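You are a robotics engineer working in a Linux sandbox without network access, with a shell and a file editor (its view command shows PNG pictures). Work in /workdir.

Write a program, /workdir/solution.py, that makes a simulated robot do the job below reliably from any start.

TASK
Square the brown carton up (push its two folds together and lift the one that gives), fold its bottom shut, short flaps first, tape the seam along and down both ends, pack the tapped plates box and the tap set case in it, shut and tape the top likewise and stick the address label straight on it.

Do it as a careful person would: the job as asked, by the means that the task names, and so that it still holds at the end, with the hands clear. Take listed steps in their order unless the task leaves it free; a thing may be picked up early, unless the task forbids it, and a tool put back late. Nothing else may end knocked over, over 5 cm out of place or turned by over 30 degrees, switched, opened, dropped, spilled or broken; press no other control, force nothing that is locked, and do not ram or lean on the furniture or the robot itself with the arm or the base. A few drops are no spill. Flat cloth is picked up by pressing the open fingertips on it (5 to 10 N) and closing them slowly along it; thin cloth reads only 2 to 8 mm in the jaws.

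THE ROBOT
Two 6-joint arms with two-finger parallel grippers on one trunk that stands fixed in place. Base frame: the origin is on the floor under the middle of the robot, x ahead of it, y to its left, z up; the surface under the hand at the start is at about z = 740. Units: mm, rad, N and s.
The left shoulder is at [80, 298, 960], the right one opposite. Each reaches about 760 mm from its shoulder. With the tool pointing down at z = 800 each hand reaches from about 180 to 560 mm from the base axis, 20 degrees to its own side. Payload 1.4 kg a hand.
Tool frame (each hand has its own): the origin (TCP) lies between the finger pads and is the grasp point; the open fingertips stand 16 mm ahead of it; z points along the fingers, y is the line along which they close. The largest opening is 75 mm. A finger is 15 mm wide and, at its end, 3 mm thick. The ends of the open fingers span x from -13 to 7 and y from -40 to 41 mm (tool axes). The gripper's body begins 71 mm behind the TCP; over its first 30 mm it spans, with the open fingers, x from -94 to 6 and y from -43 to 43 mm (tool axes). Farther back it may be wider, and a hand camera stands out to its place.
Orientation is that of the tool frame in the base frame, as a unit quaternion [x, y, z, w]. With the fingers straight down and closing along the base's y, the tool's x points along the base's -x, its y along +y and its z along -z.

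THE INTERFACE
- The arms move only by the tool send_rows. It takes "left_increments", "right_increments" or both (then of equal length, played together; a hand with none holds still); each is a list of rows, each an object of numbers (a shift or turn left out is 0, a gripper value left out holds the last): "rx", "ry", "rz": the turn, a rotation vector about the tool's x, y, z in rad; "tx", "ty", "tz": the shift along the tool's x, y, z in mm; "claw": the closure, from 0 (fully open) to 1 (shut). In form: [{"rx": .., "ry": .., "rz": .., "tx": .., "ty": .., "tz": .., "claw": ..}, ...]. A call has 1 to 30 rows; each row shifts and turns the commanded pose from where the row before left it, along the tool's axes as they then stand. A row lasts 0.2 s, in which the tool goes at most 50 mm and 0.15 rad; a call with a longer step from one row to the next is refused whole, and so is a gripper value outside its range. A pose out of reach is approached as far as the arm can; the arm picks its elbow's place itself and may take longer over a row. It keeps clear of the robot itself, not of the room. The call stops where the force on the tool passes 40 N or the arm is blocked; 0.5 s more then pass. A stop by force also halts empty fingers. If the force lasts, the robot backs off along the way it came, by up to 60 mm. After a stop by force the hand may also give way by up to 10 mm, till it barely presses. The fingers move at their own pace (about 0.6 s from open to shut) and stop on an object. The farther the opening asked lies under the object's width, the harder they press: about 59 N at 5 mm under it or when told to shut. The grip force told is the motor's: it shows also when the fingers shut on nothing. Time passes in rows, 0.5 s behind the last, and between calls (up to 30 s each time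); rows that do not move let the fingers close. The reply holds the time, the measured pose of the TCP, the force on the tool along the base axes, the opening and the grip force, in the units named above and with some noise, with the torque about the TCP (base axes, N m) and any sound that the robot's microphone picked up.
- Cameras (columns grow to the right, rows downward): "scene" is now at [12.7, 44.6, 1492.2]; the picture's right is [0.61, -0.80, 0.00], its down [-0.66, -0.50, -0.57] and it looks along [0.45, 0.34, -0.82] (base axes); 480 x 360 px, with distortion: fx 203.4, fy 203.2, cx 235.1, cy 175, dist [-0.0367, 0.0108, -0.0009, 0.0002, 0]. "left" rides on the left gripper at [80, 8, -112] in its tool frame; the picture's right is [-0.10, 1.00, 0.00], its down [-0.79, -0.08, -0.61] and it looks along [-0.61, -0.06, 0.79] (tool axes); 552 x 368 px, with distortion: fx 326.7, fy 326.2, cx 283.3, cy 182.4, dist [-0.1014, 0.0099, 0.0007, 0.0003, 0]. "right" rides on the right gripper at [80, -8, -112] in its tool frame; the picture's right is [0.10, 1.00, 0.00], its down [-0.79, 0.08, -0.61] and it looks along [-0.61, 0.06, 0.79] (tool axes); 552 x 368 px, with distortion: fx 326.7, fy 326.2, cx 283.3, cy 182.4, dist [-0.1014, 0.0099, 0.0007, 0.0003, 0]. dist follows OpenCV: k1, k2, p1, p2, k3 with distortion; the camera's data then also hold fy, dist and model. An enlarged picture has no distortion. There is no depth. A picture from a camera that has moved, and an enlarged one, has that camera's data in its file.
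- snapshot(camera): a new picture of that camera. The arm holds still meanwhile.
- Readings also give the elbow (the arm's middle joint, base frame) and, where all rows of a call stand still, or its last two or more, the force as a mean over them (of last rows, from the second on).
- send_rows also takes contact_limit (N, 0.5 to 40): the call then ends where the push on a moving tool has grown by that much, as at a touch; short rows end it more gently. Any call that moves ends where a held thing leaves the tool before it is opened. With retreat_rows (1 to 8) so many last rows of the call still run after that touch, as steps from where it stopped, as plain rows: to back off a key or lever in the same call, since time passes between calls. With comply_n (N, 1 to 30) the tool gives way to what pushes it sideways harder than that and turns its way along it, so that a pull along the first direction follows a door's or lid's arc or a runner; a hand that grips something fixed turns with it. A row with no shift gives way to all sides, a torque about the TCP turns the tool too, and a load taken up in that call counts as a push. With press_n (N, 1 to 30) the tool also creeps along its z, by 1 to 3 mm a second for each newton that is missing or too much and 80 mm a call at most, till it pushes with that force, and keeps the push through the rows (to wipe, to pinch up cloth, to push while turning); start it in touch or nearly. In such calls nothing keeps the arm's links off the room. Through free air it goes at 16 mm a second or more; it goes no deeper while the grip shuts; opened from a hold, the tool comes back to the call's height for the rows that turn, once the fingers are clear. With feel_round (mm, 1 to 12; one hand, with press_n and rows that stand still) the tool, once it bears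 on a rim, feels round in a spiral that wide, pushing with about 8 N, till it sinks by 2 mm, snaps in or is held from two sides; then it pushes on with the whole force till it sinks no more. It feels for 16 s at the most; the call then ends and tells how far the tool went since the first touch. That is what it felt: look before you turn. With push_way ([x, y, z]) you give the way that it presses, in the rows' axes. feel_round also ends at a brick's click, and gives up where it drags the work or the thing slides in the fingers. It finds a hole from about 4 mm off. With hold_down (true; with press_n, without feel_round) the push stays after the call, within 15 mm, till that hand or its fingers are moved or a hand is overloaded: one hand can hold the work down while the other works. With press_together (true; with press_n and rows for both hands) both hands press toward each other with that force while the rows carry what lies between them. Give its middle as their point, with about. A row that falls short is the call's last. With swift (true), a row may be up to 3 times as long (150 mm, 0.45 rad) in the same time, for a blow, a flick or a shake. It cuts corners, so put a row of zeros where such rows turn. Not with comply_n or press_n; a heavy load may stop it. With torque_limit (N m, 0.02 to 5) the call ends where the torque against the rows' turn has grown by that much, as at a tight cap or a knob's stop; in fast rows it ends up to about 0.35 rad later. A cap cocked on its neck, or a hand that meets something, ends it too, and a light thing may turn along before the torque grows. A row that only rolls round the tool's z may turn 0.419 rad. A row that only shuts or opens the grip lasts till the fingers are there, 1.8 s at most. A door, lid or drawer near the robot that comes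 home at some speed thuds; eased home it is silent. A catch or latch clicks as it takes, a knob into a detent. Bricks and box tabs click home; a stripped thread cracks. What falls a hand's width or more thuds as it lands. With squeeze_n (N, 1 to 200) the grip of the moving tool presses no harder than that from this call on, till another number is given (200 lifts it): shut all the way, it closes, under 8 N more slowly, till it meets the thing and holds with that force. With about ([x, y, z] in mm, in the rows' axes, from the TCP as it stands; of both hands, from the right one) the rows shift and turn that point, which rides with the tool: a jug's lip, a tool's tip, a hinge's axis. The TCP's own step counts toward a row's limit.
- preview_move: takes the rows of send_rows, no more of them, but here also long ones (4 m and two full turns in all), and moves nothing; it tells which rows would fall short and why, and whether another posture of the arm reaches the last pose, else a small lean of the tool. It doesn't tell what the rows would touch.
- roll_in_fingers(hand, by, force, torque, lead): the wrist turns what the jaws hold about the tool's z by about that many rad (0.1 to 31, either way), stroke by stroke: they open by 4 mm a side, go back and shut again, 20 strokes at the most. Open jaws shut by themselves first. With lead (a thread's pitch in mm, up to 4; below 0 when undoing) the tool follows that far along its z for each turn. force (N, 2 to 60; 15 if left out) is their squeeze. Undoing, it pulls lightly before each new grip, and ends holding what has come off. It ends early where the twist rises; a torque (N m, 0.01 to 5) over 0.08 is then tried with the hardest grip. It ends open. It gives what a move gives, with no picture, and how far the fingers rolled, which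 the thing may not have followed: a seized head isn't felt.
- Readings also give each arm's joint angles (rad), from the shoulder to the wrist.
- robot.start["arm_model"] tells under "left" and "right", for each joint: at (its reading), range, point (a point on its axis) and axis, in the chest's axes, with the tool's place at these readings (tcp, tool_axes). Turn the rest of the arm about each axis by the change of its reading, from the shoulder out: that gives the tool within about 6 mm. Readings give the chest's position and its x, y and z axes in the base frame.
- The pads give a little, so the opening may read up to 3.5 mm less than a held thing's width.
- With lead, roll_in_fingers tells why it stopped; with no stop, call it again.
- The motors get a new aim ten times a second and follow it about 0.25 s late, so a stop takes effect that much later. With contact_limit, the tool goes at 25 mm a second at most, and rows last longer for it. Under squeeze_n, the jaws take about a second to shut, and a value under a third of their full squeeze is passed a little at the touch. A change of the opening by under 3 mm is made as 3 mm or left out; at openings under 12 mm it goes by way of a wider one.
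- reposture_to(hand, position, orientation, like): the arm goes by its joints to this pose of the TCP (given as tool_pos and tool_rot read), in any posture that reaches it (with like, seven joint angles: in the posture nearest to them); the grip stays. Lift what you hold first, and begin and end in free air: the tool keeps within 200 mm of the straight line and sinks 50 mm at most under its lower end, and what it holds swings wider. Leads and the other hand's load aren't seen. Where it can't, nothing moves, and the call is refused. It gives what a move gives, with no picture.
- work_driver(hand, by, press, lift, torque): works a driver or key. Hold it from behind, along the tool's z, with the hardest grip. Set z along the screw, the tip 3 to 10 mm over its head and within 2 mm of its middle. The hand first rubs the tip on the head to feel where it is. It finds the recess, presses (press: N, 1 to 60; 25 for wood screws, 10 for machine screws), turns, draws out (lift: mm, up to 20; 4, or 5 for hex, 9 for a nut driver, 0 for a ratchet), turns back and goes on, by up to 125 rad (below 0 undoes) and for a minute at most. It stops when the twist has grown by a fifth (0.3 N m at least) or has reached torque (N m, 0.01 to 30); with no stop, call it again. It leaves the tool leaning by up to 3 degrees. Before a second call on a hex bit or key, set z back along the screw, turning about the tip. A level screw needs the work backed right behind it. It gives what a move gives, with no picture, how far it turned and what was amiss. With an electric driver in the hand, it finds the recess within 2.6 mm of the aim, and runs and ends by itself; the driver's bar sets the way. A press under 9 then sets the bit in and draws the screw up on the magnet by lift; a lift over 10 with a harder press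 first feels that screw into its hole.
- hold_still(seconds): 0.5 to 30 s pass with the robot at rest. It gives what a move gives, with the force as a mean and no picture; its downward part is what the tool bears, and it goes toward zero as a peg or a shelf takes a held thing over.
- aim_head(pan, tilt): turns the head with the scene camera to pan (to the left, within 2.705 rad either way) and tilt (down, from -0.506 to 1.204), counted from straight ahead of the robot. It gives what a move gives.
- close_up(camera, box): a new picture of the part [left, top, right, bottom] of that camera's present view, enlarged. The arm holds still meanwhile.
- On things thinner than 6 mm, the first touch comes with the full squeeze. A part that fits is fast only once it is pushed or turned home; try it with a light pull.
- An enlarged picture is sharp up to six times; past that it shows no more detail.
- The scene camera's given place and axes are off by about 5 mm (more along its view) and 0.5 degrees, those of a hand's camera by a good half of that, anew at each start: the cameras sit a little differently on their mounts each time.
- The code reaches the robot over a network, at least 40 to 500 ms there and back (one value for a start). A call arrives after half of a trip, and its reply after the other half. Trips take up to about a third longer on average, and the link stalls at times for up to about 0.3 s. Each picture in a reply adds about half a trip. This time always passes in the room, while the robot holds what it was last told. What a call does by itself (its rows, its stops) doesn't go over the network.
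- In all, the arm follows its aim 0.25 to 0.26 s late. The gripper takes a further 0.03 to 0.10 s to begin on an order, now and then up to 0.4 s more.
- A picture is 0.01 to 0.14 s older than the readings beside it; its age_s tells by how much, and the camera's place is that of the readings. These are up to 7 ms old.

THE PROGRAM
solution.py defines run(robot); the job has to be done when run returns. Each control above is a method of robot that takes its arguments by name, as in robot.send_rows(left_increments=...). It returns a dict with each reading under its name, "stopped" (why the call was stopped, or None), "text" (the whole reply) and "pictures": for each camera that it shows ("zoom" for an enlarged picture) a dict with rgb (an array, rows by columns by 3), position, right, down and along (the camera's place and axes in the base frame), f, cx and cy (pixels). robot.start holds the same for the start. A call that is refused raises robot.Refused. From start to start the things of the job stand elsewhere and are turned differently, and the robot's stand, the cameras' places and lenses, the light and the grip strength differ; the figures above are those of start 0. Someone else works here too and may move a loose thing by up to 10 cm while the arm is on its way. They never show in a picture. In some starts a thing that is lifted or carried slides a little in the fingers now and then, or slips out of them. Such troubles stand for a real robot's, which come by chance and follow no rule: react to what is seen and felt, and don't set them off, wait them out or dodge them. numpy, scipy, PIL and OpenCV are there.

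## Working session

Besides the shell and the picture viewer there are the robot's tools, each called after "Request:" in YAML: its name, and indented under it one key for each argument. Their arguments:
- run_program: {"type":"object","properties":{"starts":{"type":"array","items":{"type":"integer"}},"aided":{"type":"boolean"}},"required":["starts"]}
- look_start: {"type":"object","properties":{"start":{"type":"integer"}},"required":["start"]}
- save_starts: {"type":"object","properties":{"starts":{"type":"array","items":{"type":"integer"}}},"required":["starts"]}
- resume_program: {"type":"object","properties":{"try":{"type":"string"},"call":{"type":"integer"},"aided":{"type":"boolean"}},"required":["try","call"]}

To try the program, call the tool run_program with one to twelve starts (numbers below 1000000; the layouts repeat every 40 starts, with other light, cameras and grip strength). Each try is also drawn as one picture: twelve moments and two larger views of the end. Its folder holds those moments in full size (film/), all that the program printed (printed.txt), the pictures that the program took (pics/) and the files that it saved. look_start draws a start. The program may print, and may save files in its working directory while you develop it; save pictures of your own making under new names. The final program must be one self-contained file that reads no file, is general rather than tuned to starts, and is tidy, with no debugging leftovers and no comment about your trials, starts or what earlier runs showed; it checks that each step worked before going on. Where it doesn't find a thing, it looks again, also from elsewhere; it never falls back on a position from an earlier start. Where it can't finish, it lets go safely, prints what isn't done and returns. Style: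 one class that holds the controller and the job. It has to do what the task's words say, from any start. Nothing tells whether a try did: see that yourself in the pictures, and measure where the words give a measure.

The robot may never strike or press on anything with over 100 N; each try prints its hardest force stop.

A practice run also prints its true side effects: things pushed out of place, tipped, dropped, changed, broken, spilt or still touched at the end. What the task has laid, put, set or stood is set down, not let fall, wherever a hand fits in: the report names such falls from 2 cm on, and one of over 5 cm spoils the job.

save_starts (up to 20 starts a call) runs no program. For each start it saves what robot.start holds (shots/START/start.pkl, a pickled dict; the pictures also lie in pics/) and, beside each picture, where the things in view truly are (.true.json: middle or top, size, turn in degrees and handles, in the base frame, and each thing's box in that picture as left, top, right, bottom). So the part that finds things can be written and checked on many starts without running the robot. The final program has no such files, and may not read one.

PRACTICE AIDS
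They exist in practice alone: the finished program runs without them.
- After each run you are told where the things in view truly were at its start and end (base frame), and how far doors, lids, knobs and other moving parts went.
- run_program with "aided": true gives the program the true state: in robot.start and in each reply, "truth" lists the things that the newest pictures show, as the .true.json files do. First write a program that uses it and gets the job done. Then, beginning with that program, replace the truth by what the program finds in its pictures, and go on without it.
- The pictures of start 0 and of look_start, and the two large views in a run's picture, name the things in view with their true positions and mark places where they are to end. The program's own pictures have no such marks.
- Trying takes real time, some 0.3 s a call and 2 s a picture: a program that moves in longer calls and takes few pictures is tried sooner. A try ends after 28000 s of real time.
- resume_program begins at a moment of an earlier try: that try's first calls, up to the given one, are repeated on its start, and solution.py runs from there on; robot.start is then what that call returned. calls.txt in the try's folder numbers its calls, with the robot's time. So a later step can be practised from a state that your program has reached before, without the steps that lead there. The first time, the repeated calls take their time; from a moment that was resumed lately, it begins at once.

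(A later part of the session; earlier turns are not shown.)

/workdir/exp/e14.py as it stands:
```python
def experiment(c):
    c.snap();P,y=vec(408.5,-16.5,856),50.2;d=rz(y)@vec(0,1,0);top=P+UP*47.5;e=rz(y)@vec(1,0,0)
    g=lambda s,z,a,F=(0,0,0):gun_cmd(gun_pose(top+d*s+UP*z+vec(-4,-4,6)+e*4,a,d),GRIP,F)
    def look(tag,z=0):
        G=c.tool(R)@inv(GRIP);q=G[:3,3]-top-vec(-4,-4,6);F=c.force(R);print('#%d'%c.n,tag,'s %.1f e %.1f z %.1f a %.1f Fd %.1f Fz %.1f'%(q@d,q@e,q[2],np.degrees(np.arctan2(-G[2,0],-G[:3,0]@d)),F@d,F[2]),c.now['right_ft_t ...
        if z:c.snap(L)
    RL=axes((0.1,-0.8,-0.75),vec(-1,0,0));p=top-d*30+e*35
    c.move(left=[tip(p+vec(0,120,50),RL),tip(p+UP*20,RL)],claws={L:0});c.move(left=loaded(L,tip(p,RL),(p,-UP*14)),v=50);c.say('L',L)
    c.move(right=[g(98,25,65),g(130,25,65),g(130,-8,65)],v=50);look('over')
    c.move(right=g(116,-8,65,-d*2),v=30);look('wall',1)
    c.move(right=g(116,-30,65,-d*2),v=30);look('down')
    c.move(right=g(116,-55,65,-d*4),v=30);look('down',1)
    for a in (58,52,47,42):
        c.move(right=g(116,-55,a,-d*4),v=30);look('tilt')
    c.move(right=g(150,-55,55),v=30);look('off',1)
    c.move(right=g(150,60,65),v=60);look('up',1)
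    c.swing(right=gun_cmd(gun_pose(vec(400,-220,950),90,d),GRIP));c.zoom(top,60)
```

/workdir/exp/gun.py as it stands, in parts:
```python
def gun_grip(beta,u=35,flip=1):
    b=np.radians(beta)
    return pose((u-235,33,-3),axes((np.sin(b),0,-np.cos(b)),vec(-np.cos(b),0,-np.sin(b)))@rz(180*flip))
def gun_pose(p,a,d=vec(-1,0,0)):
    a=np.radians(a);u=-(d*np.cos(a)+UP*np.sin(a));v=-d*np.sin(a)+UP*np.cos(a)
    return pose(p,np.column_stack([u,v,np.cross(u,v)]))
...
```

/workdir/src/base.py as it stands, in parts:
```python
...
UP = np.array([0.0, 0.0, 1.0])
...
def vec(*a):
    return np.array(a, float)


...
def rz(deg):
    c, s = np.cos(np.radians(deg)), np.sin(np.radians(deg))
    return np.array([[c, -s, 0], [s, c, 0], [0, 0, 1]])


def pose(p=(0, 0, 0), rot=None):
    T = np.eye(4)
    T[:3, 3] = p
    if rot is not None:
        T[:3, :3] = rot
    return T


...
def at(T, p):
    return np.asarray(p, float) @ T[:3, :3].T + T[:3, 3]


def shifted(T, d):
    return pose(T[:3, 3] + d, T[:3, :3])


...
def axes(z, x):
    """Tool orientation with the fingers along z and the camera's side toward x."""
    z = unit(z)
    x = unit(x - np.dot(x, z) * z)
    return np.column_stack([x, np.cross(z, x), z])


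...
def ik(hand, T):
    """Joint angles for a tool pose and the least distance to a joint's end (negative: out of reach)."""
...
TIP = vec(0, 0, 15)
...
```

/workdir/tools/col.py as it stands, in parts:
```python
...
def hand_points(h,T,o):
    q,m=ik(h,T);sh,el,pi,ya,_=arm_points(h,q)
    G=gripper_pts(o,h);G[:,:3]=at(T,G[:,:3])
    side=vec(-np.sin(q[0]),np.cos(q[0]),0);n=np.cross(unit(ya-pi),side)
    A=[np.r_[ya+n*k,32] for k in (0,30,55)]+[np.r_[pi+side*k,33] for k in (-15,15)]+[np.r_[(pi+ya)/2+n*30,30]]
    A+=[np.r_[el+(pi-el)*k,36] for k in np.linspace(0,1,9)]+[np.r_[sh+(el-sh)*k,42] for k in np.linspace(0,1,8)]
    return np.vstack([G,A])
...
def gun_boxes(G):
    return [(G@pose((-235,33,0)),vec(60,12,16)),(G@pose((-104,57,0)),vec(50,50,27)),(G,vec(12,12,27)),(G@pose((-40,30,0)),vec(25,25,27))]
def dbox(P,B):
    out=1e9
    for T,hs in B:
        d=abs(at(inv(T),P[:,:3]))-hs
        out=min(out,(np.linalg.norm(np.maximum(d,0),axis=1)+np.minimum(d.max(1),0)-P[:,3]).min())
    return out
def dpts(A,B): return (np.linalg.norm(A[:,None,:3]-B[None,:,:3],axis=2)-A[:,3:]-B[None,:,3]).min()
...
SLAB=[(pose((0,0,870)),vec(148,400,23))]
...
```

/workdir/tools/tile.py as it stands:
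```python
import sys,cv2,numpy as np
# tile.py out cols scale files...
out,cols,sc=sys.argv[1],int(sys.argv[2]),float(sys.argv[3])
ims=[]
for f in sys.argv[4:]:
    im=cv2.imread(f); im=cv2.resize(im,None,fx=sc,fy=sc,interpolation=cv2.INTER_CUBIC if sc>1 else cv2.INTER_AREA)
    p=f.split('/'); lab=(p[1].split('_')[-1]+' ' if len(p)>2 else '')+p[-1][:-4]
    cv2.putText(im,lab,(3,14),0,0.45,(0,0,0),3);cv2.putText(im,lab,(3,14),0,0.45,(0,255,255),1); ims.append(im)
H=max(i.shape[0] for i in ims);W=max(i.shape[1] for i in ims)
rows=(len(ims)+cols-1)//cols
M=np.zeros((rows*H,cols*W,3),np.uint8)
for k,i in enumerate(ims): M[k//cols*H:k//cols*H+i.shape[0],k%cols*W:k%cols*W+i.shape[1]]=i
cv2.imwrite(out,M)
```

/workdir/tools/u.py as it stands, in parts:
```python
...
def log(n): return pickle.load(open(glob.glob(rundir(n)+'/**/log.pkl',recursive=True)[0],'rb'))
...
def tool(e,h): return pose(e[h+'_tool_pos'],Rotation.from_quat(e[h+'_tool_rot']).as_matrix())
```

View /workdir/view/m.png

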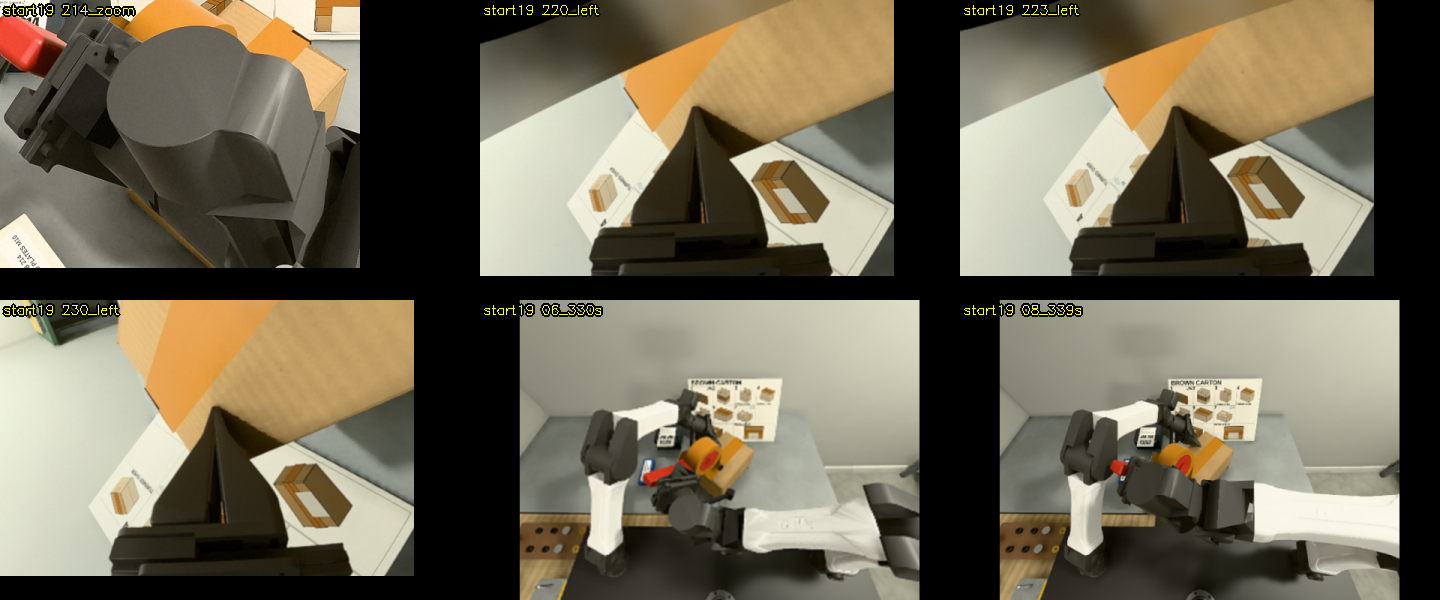

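```bash
cd /workdir && sed -i 's/RL=axes((0.1,-0.8,-0.75),vec(-1,0,0));p=top-d\*30+e\*35/RL=axes((-0.1,-0.85,-0.5),vec(-1,0,0.4));p=top+d*10+e*55/; s/(p,-UP\*14)/(p,-UP*8)/; s/tip(p+vec(0,120,50),RL)/tip(p+vec(0,100,40),RL)/' exp/e14.py && ./mk -r 28 -1 exp/gun.py exp/e14.py
```

```text
resume 028_start19 168
```

Request:
resume_program:
  try: "028_start19"
  call: 168
  aided: true

```text
start 19: the program ran to its end; ended at 343 s after 19 calls; force stops 0; side effects: carton back bottom is still touched; tape gun is still touched; picture: runs/030_start19/film.png
truly, at the start (base frame, mm): brown carton middle [412.0, -10.0, 742.0], turned -90.0 degrees; tapped plates box middle [283.0, 189.0, 762.0], turned 40.0 degrees; brown carton inside top [372.0, -10.0, 813.0], turned -90.0 degrees; tap set case middle [418.0, 320.0, 754.0], turned 0.0 degrees; address label middle [572.0, 240.0, 815.0], turned -90.0 degrees; brown carton front bottom flap middle [331.0, -10.0, 742.0], turned to 0.0 degrees (shut 90.0, open 0.0); brown carton back bottom flap middle [331.0, -150.0, 751.0], turned to 0.0 degrees (shut 90.0, open 0.0); brown carton left bottom flap middle [335.0, 20.0, 748.0], turned to 0.0 degrees (shut 90.0, open 0.0); brown carton left wall middle [412.0, 20.0, 748.0], turned to 2.0 degrees (shut 90.0, open 0.0); brown carton back wall middle [412.0, -150.0, 751.0], turned to 178.0 degrees (shut 90.0, open 0.0); brown carton left top flap middle [489.0, 20.0, 748.0], turned to 0.0 degrees (shut 90.0, open 0.0); brown carton front top flap middle [493.0, -10.0, 742.0], turned to 0.0 degrees (shut 90.0, open 0.0); brown carton back top flap middle [493.0, -150.0, 751.0], turned to 0.0 degrees (shut 90.0, open 0.0); label feeder middle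 [598.0, 240.0, 777.0], turned -90.0 degrees; red tape gun middle [451.0, -376.0, 769.0], turned 10.0 degrees; thick washer middle [103.0, 501.0, 774.0], turned 0.0 degrees
truly, at the end (base frame, mm): brown carton middle [361.0, -76.0, 856.0], turned -38.0 degrees; tapped plates box middle [283.0, 189.0, 762.0], turned 40.0 degrees; brown carton inside top [406.0, -19.0, 896.0], turned -38.0 degrees; tap set case middle [418.0, 320.0, 754.0], turned 0.0 degrees; address label middle [572.0, 240.0, 815.0], turned -90.0 degrees; brown carton back bottom flap middle [433.0, 5.0, 902.0], turned to 90.6 degrees (shut 90.0, open 0.0); brown carton back wall middle [455.0, 33.0, 856.0], turned to 92.7 degrees (shut 90.0, open 0.0); red tape gun middle [437.0, -254.0, 1088.0], turned -130.0 degrees; brown carton left bottom flap middle [355.0, 19.0, 890.0], turned to 103.6 degrees (shut 90.0, open 0.0); brown carton front bottom flap middle [383.0, -48.0, 902.0], turned to 90.7 degrees (shut 90.0, open 0.0); brown carton right bottom flap middle [462.0, -62.0, 892.0], turned to 100.7 degrees (shut 90.0, open 0.0); brown carton left wall middle [329.0, 42.0, 856.0], turned to 87.3 degrees (shut 90.0, open 0.0); brown carton back top flap middle [456.0, 34.0, 775.0], turned to -2.4 degrees (shut 90.0, open 0.0); brown carton right wall middle [488.0, -85.0, 856.0], turned to 87.3 degrees (shut 90.0, open 0.0); brown carton left top flap middle [329.0, 41.0, 779.0], turned to 1.3 degrees (shut 90.0, open 0.0); brown carton front top flap middle [362.0, -74.0, 775.0], turned to 2.6 degrees (shut 90.0, open 0.0)
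truly, parts that move: brown carton front bottom flap turns from 90 (shut) to 0 (open) degrees: 0 at the start, 0 to 90.7 on the way, 90.7 at the end; brown carton back bottom flap turns from 90 (shut) to 0 (open) degrees: 0 at the start, 0 to 90.6 on the way, 90.6 at the end; brown carton left bottom flap turns from 90 (shut) to 0 (open) degrees: 0 at the start, 0 to 104.6 on the way, 103.6 at the end; brown carton left wall turns from 90 (shut) to 0 (open) degrees: 2 at the start, 2 to 87.3 on the way, 87.3 at the end; brown carton back wall turns from 90 (shut) to 0 (open) degrees: 178 at the start, 92.7 to 178 on the way, 92.7 at the end; brown carton left top flap turns from 90 (shut) to 0 (open) degrees: 0 at the start, 0 to 1.3 on the way, 1.3 at the end; brown carton front top flap turns from 90 (shut) to 0 (open) degrees: 0 at the start, 0 to 3.9 on the way, 2.6 at the end; brown carton back top flap turns from 90 (shut) to 0 (open) degrees: 0 at the start, -2.5 to 0.9 on the way, -2.4 at the end
#3 L l p[437.   44.5 919.5] e[-2.7 -8.1 31.6] F[-0.2  3.7 15. ] o0.0
#4 over s 131.0 e 3.9 z -6.2 a 64.9 Fd -0.1 Fz -3.2 [0.11, 0.18, -0.01] [359.0, -71.0, 856.0]
#5 wall s 121.8 e 6.0 z -6.9 a 65.5 Fd 3.3 Fz -4.3 [0.46, 0.61, -0.07] [359.0, -72.0, 856.0]
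  #7  ['heard: snap, rip, snap']
#7 down s 121.9 e 13.6 z -21.1 a 65.7 Fd 3.0 Fz -0.2 [0.2, 0.53, -0.05] [359.0, -72.0, 856.0]
#8 down s 119.0 e 34.3 z -23.1 a 64.7 Fd 6.5 Fz 5.6 [0.17, 0.74, -0.1] [359.0, -72.0, 856.0]
  #10  ['heard: rip, snap']
#10 tilt s 117.8 e 28.1 z -30.7 a 57.2 Fd 5.4 Fz 1.7 [0.49, 0.44, 0.12] [361.0, -75.0, 856.0]
  #11  ['heard: rip, snap']
#11 tilt s 118.1 e 23.3 z -34.4 a 51.5 Fd 2.7 Fz -0.5 [0.63, 0.07, 0.31] [361.0, -76.0, 856.0]
  #12  ['heard: rip']
#12 tilt s 118.7 e 8.1 z -52.5 a 47.2 Fd 3.4 Fz -3.6 [0.69, 0.74, 0.1] [361.0, -76.0, 856.0]
#13 tilt s 118.8 e 7.2 z -54.5 a 42.3 Fd 6.1 Fz -3.8 [0.61, 0.78, -0.08] [361.0, -76.0, 856.0]
#14 off s 152.0 e 6.0 z -55.2 a 55.0 Fd 0.7 Fz -4.1 [0.21, 0.18, -0.02] [361.0, -76.0, 856.0]
  #16  ['heard: snap']
#16 up s 150.0 e 6.4 z 59.8 a 64.7 Fd 0.3 Fz -4.6 [0.19, 0.14, 0.02] [361.0, -76.0, 856.0]
```

```bash
cd /workdir && python3 tools/tile.py view/m.png 4 0.7 $(ls runs/030*/pics/*left.png runs/030*/pics/*zoom.png) runs/030*/film/0[68]*
```

```text
(no output)
```

View /workdir/view/m.png

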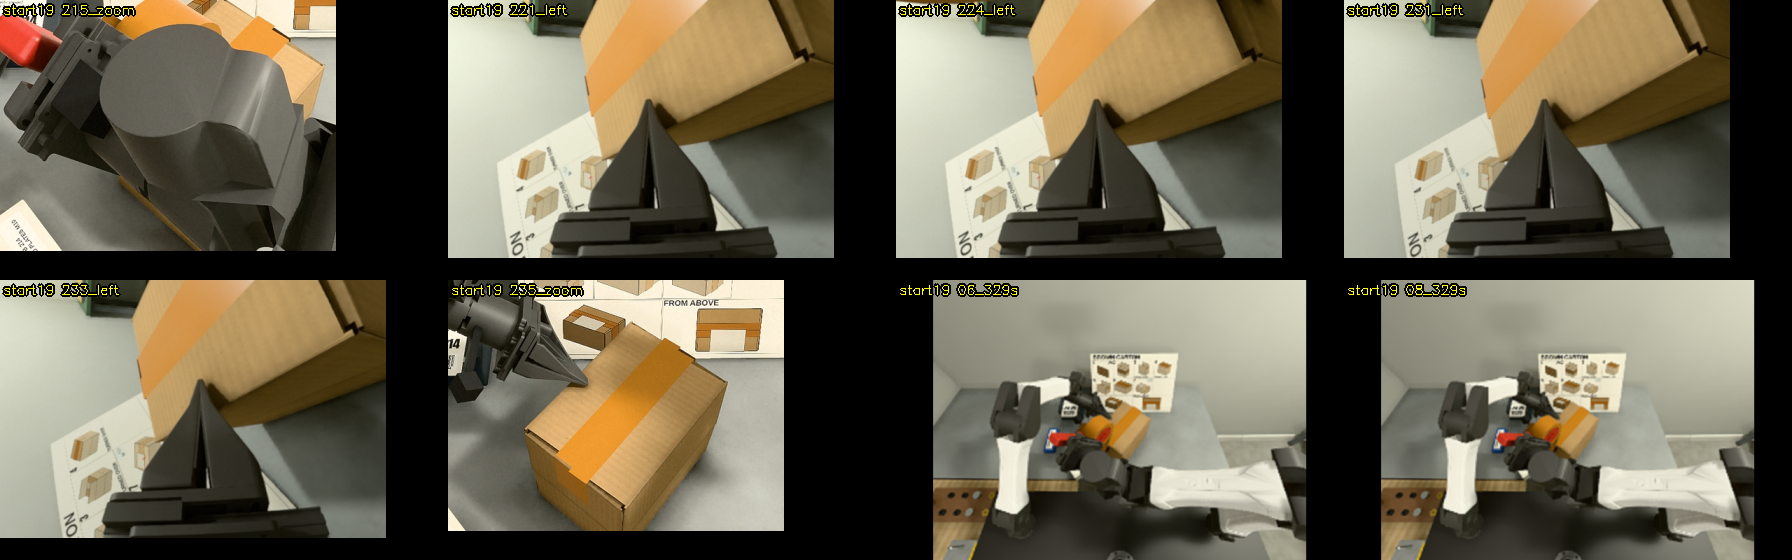

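```bash
cd /workdir
cat > /tmp/o1.py <<'EOF'
exec(open('/workdir/tools/u.py').read());exec(open('/workdir/tools/col.py').read())
exec(open('/workdir/exp/gun.py').read().split('def loaded')[0])
PATH=[(-140,-55,95),(-110,-55,95),(-120,28,92),(-40,12,80),(60,12,55),(135,25,40),(135,-58,40),(110,-58,40),(120,-58,66)]
res=[]
for flip in (0,1):
  for beta in (-30,-15,0,15,30,45):
    g=gun_grip(beta,42,flip);best=[]
    for yaw in range(-180,180,10):
      d=rz(yaw)@vec(0,1,0)
      for x in (370,400,430):
        for y in (-120,-60,0,60):
          m=9
          for top in (903,835):
            for s,z,a in PATH:
              q,mm=ik(R,gun_pose(vec(x,y,top+z)+d*s,a,d)@g);m=min(m,mm)
              if m<0:break
            if m<0:break
          if m>0:
            cl=min(dbox(hand_points(R,gun_pose(vec(x,y,top+z)+d*s,a,d)@g,22)[:-3],SLAB) for top in (835,) for s,z,a in PATH[5:])
            best.append((round(m,2),round(cl),yaw,x,y))
    best.sort(reverse=True);print(flip,beta,len(best))
    for yaw in sorted({b[2] for b in best}):print('    ',[b for b in best if b[2]==yaw][:4])
EOF
python3 /tmp/o1.py
```

```text
0 -30 0
0 -15 0
0 0 0
0 15 0
0 30 0
0 45 0
1 -30 0
1 -15 0
1 0 66
     [(np.float64(0.05), 25, -10, 430, -120)]
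     [(np.float64(0.18), 25, 0, 430, -60), (np.float64(0.16), 25, 0, 430, -120), (np.float64(0.07), 25, 0, 400, -60), (np.float64(0.05), 25, 0, 400, -120)]
     [(np.float64(0.29), 25, 10, 430, -60), (np.float64(0.27), 25, 10, 430, -120), (np.float64(0.24), 25, 10, 400, 0), (np.float64(0.18), 25, 10, 400, -60)]
     [(np.float64(0.34), 25, 20, 430, 0), (np.float64(0.32), 25, 20, 430, -60), (np.float64(0.31), 25, 20, 400, 0), (np.float64(0.3), 25, 20, 430, -120)]
     [(np.float64(0.4), 25, 30, 430, 60), (np.float64(0.38), 25, 30, 430, 0), (np.float64(0.37), 19, 30, 400, 60), (np.float64(0.34), 19, 30, 400, 0)]
     [(np.float64(0.46), 15, 40, 430, 60), (np.float64(0.41), -5, 40, 400, 60), (np.float64(0.37), -12, 40, 370, 60), (np.float64(0.33), 15, 40, 430, 0)]
     [(np.float64(0.34), 1, 50, 430, 60), (np.float64(0.34), -8, 50, 400, 60), (np.float64(0.33), -20, 50, 370, 60), (np.float64(0.19), 1, 50, 430, 0)]
     [(np.float64(0.2), -8, 60, 430, 60), (np.float64(0.19), -8, 60, 400, 60), (np.float64(0.19), -22, 60, 370, 60), (np.float64(0.05), -8, 60, 430, 0)]
     [(np.float64(0.07), -8, 70, 430, 60), (np.float64(0.06), -8, 70, 400, 60), (np.float64(0.05), -17, 70, 370, 60)]
1 15 67
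     [(np.float64(0.32), 25, 10, 430, -120), (np.float64(0.27), 25, 10, 400, -120), (np.float64(0.22), 25, 10, 370, -120)]
     [(np.float64(0.41), 25, 20, 430, -120), (np.float64(0.38), 25, 20, 430, -60), (np.float64(0.35), 25, 20, 400, -120), (np.float64(0.33), 25, 20, 400, -60)]
     [(np.float64(0.51), 25, 30, 430, -120), (np.float64(0.49), 25, 30, 430, -60), (np.float64(0.47), 25, 30, 430, 0), (np.float64(0.44), 6, 30, 400, -120)]
     [(np.float64(0.6), 16, 40, 430, -60), (np.float64(0.58), 16, 40, 430, 0), (np.float64(0.57), 16, 40, 430, 60), (np.float64(0.53), -9, 40, 400, -60)]
     [(np.float64(0.71), 8, 50, 430, 60), (np.float64(0.66), 8, 50, 430, 0), (np.float64(0.64), -11, 50, 400, 60), (np.float64(0.64), -11, 50, 400, 0)]
     [(np.float64(0.67), -11, 60, 370, 60), (np.float64(0.64), -11, 60, 400, 60), (np.float64(0.63), 4, 60, 430, 60), (np.float64(0.54), -11, 60, 370, 0)]
     [(np.float64(0.52), -11, 70, 370, 60), (np.float64(0.5), -11, 70, 400, 60), (np.float64(0.39), 4, 70, 430, 60), (np.float64(0.38), 4, 70, 430, 0)]
     [(np.float64(0.38), -11, 80, 370, 60), (np.float64(0.16), -3, 80, 400, 60), (np.float64(0.14), -3, 80, 400, 0), (np.float64(0.14), -11, 80, 370, 0)]
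1 30 44
     [(np.float64(0.29), 25, 20, 430, -120), (np.float64(0.23), 25, 20, 400, -120), (np.float64(0.03), 14, 20, 370, -120)]
     [(np.float64(0.41), 25, 30, 430, -120), (np.float64(0.4), 25, 30, 430, -60), (np.float64(0.37), 14, 30, 400, -120), (np.float64(0.34), 14, 30, 400, -60)]
     [(np.float64(0.49), 16, 40, 430, -120), (np.float64(0.47), 16, 40, 430, -60), (np.float64(0.46), 16, 40, 430, 0), (np.float64(0.43), 14, 40, 400, -120)]
     [(np.float64(0.57), 14, 50, 430, -60), (np.float64(0.57), 14, 50, 430, -120), (np.float64(0.56), 14, 50, 430, 0), (np.float64(0.51), 14, 50, 400, 60)]
     [(np.float64(0.56), 14, 60, 370, 60), (np.float64(0.54), 14, 60, 370, 0), (np.float64(0.53), 14, 60, 400, -60), (np.float64(0.52), 14, 60, 370, -60)]
     [(np.float64(0.38), 14, 70, 370, -60), (np.float64(0.35), 14, 70, 370, 0), (np.float64(0.19), 14, 70, 370, -120), (np.float64(0.15), 14, 70, 370, 60)]
1 45 7
     [(np.float64(0.23), 25, 40, 400, -120), (np.float64(0.2), 25, 40, 430, -120), (np.float64(0.06), 24, 40, 370, -120)]
     [(np.float64(0.26), 22, 50, 370, -60), (np.float64(0.21), 22, 50, 370, -120), (np.float64(0.07), 24, 50, 400, -60), (np.float64(0.03), 24, 50, 400, -120)]
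```

```bash
cd /workdir && python3 - <<'EOF'
exec(open('tools/u.py').read())
for e in log(21)[:6]:
    if 'left_tool_pos' not in e: continue
    T={t['name']:t for t in e.get('truth') or []}
    print(e['n'],*[ (at(tool(e,h),TIP)) for h in (L,R)],[(k[13:],T[k]['centre'],T[k].get('now',T[k].get('yaw'))) for k in ('brown carton','brown carton left wall','brown carton right wall','brown carton back wall') if k in T])
print(log(30)[7]['text'] if 'text' in log(30)[7] else '', [k for k in log(30)[7]])
EOF
```

```text
0 [373.6 116.2 885.3] [ 373.1 -144.4  886.4] [('', [308.0, -10.0, 856.0], -87.0), ('left wall', [374.0, 91.0, 856.0], 85.8), ('right wall', [386.0, -113.0, 856.0], 85.9), ('back wall', [452.0, -12.0, 856.0], 94.1)]
2 [372.4 112.5 953. ] [ 386.5 -135.3  882.9] [('', [308.0, -10.0, 856.0], -87.0), ('left wall', [374.0, 91.0, 856.0], 85.8), ('right wall', [386.0, -113.0, 856.0], 85.9), ('back wall', [452.0, -12.0, 856.0], 94.1)]
3 [373.2  93.5 954.5] [ 385.3 -116.7  880.6] [('', [308.0, -11.0, 856.0], -87.0), ('left wall', [374.0, 90.0, 856.0], 85.8), ('right wall', [386.0, -113.0, 856.0], 85.8), ('back wall', [452.0, -12.0, 856.0], 94.2)]
4 [372.9  66.6 956.1] [ 381.3 -108.7  888.3] [('', [276.0, -10.0, 856.0], -63.0), ('left wall', [302.0, 75.0, 856.0], 57.9), ('right wall', [392.0, -107.0, 856.0], 57.9), ('back wall', [418.0, -21.0, 856.0], 122.1)]
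5 [372.3  50.5 937. ] [ 382.  -109.5  887. ] [('', [282.0, -15.0, 856.0], -58.0), ('left wall', [301.0, 64.0, 856.0], 50.2), ('right wall', [406.0, -110.0, 856.0], 50.2), ('back wall', [424.0, -32.0, 856.0], 129.8)]
time_s: 324.5
left_tool_pos: [436.9, 44.1, 919.8]
left_tool_rot: [-0.111, 0.846, -0.504, -0.132]
left_wrist_force: [-0.4, 1.9, 13.7]
left_ft_torque: [-0.13, -0.05, -0.01]
left_opening: 0.0
left_grip_force: 35.9
left_joint angles: [0.239, 0.757, 0.0, 1.454, 0.712, 0.489, 0.635]
left_elbow: [256.0, 252.0, 1151.9]
right_tool_pos: [279.0, 96.4, 1077.8]
right_tool_rot: [-0.44, 0.638, 0.107, 0.623]
right_wrist_force: [-2.9, 1.2, -0.2]
right_ft_torque: [0.2, 0.53, -0.05]
right_opening: 21.8
right_grip_force: 51.0
right_joint angles: [1.265, -0.084, 0.0, 2.117, -0.234, 2.051, -0.326]
right_elbow: [59.0, -302.1, 1223.0]
right joints allow a turn about the tool's z of: [2.443, -1.571]
chest position: [-0.3, 0.1, 959.9]
chest axes: [[1.0, 0.0, 0.0003], [0.0, 1.0, -0.0001], [-0.0003, 0.0001, 1.0]]
head pan, tilt: [-0.002, 0.948]
heard: snap, rip, snap ['stopped', 'text', 'time_s', 'left_tool_pos', 'left_tool_rot', 'left_wrist_force', 'left_ft_torque', 'left_opening', 'left_grip_force', 'left_joint angles', 'left_elbow', 'right_tool_pos', 'right_tool_rot', 'right_wrist_force', 'right_ft_torque', 'right_opening', 'right_grip_force', 'right_joint angles', 'right_elbow', "right joints allow a turn about the tool's z of", 'chest position', 'chest axes', 'head pan, tilt', 'heard', 'truth', 'n', 'cmd']
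```

```bash
cd /workdir && cat > /tmp/o2.py <<'EOF'
exec(open('/workdir/tools/u.py').read());exec(open('/workdir/tools/col.py').read())
exec(open('/workdir/exp/gun.py').read().split('def loaded')[0])
def tip(p,rot,t=(0,0,15)): return pose(vec(*p)-rot@vec(*t),rot)
for roll in ((420,-370),(470,-370)):
  for yaw in (40,50,60,70):
    G=pose((*roll,769),rz(yaw))@pose((104,-57,0))
    print(roll,yaw,G[:2,3],at(G,(-295,33,0))[:2],[ (np.degrees(ik(R,G@g)[0])[5].round(),round(ik(R,G@g)[1],2),round(ik(R,shifted(G@g,UP*80))[1],2)) for g in (gun_grip(0,35,0),gun_grip(15,42),gun_grip(22,42))])
PATH=[(-140,-55,95),(-110,-55,95),(-120,28,92),(-60,12,90),(60,12,55),(135,25,40),(135,-58,40),(110,-58,40),(120,-58,66)]
for beta in (15,22):
 g=gun_grip(beta,42)
 for yaw in (45,55,65):
  for x,y in ((400,-20),(420,-20),(400,-60),(420,-60),(420,-100)):
    d=rz(yaw)@vec(0,1,0);e=rz(yaw)@vec(1,0,0);out=[]
    for top in (903,835):
      c0=vec(x,y,top);Gs=[gun_pose(c0+UP*z+d*s,a,d) for s,z,a in PATH]
      m=min(ik(R,G@g)[1] for G in Gs);RP=[hand_points(R,G@g,22) for G in Gs]
      cl=min(dbox(P[:-8],SLAB) for P in RP)
      best=(-99,)
      for s,ee in ((0,45),(-50,45)):
        for tilt in (40,55):
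          for az in (-80,-100,-120):
            z=rz(az)@vec(np.sin(np.radians(tilt)),0,-np.cos(np.radians(tilt)))
            for cam in (rz(az)@vec(0,-1,0.5),):
              T=tip(c0+d*s+e*ee,axes(z,cam))
              if ik(L,T)[1]<0.1:continue
              P=hand_points(L,T,0)
              k=min(min(dbox(P,gun_boxes(G)),dpts(P,Q)) for G,Q in zip(Gs[5:],RP[5:]))
              best=max(best,(round(k),s,tilt,az))
      out.append((round(float(m),2),round(cl),best))
    print(beta,yaw,x,y,out)
EOF
python3 /tmp/o2.py | sed 's/np.float64//g'
```

```text
(420, -370) 40 [ 536.3 -346.8] [ 289.1 -511.2] [((-60.0), (0.95), (0.67)), ((101.0), (0.3), (0.3)), ((98.0), (0.35), (0.35))]
(420, -370) 50 [ 530.5 -327. ] [ 315.6 -531.7] [((-70.0), (0.84), (0.65)), ((91.0), (0.48), (0.48)), ((87.0), (0.53), (0.53))]
(420, -370) 60 [ 521.4 -308.4] [ 345.3 -547.4] [((-80.0), (0.67), (0.63)), ((81.0), (0.64), (0.64)), ((78.0), (0.7), (0.64))]
(420, -370) 70 [ 509.1 -291.8] [ 377.2 -557.7] [((-89.0), (0.5), (0.5)), ((73.0), (0.79), (0.54)), ((69.0), (0.74), (0.5))]
(470, -370) 40 [ 586.3 -346.8] [ 339.1 -511.2] [((-58.0), (0.83), (0.58)), ((106.0), (0.21), (0.21)), ((104.0), (0.25), (0.25))]
(470, -370) 50 [ 580.5 -327. ] [ 365.6 -531.7] [((-68.0), (0.8), (0.55)), ((95.0), (0.39), (0.39)), ((93.0), (0.44), (0.44))]
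(470, -370) 60 [ 571.4 -308.4] [ 395.3 -547.4] [((-77.0), (0.71), (0.53)), ((86.0), (0.56), (0.56)), ((83.0), (0.61), (0.58))]
(470, -370) 70 [ 559.1 -291.8] [ 427.2 -557.7] [((-87.0), (0.54), (0.5)), ((77.0), (0.68), (0.45)), ((74.0), (0.64), (0.42))]
15 45 400 -20 [(0.58, 57, (-10, 0, 55, -100)), (0.58, -11, (-7, -50, 55, -100))]
15 45 420 -20 [(0.63, 60, (-15, 0, 55, -80)), (0.63, 3, (-10, 0, 55, -100))]
15 45 400 -60 [(0.58, 57, (15, 0, 55, -100)), (0.58, -11, (17, -50, 55, -100))]
15 45 420 -60 [(0.63, 60, (12, -50, 55, -100)), (0.62, 3, (14, 0, 55, -100))]
15 45 420 -100 [(0.64, 60, (35, 0, 55, -100)), (0.48, 3, (34, 0, 55, -100))]
15 55 400 -20 [(0.7, 57, (44, -50, 55, -100)), (0.57, -11, (47, 0, 55, -100))]
15 55 420 -20 [(0.7, 59, (42, -50, 55, -100)), (0.55, -2, (44, 0, 55, -100))]
15 55 400 -60 [(0.59, 57, (56, -50, 55, -100)), (0.43, -11, (56, -50, 55, -100))]
15 55 420 -60 [(0.59, 59, (56, -50, 55, -100)), (0.46, -2, (56, -50, 55, -100))]
15 55 420 -100 [(0.44, 59, (48, 0, 55, -100)), (0.33, -2, (56, -50, 55, -100))]
15 65 400 -20 [(0.51, 57, (77, -50, 55, -100)), (0.41, -11, (77, -50, 55, -100))]
15 65 420 -20 [(0.51, 59, (77, -50, 55, -100)), (0.41, -1, (77, -50, 55, -100))]
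15 65 400 -60 [(0.37, 57, (77, -50, 55, -100)), (0.25, -11, (77, -50, 55, -100))]
15 65 420 -60 [(0.37, 59, (77, -50, 55, -100)), (0.25, -1, (77, -50, 55, -100))]
15 65 420 -100 [(0.25, 59, (77, -50, 55, -100)), (0.1, -1, (77, -50, 55, -100))]
22 45 400 -20 [(0.51, 69, (-10, 0, 55, -100)), (0.51, 1, (-7, -50, 55, -100))]
22 45 420 -20 [(0.55, 69, (-15, 0, 55, -80)), (0.55, 2, (-10, 0, 55, -100))]
22 45 400 -60 [(0.51, 69, (15, 0, 55, -100)), (0.51, 1, (17, -50, 55, -100))]
22 45 420 -60 [(0.56, 69, (12, -50, 55, -100)), (0.56, 2, (14, 0, 55, -100))]
22 45 420 -100 [(0.56, 69, (35, 0, 55, -100)), (0.56, 2, (34, 0, 55, -100))]
22 55 400 -20 [(0.62, 69, (44, -50, 55, -100)), (0.62, 1, (47, 0, 55, -100))]
22 55 420 -20 [(0.67, 69, (42, -50, 55, -100)), (0.67, 1, (44, 0, 55, -100))]
22 55 400 -60 [(0.61, 69, (56, -50, 55, -100)), (0.55, 1, (56, -50, 55, -100))]
22 55 420 -60 [(0.67, 69, (56, -50, 55, -100)), (0.57, 1, (56, -50, 55, -100))]
22 55 420 -100 [(0.56, 69, (48, 0, 55, -100)), (0.43, 1, (56, -50, 55, -100))]
22 65 400 -20 [(0.62, 69, (77, -50, 55, -100)), (0.5, 1, (77, -50, 55, -100))]
22 65 420 -20 [(0.51, 69, (77, -50, 55, -100)), (0.5, 1, (77, -50, 55, -100))]
22 65 400 -60 [(0.48, 69, (77, -50, 55, -100)), (0.35, 1, (77, -50, 55, -100))]
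22 65 420 -60 [(0.48, 69, (77, -50, 55, -100)), (0.34, 1, (77, -50, 55, -100))]
22 65 420 -100 [(0.35, 69, (77, -50, 55, -100)), (0.19, 1, (77, -50, 55, -100))]
```

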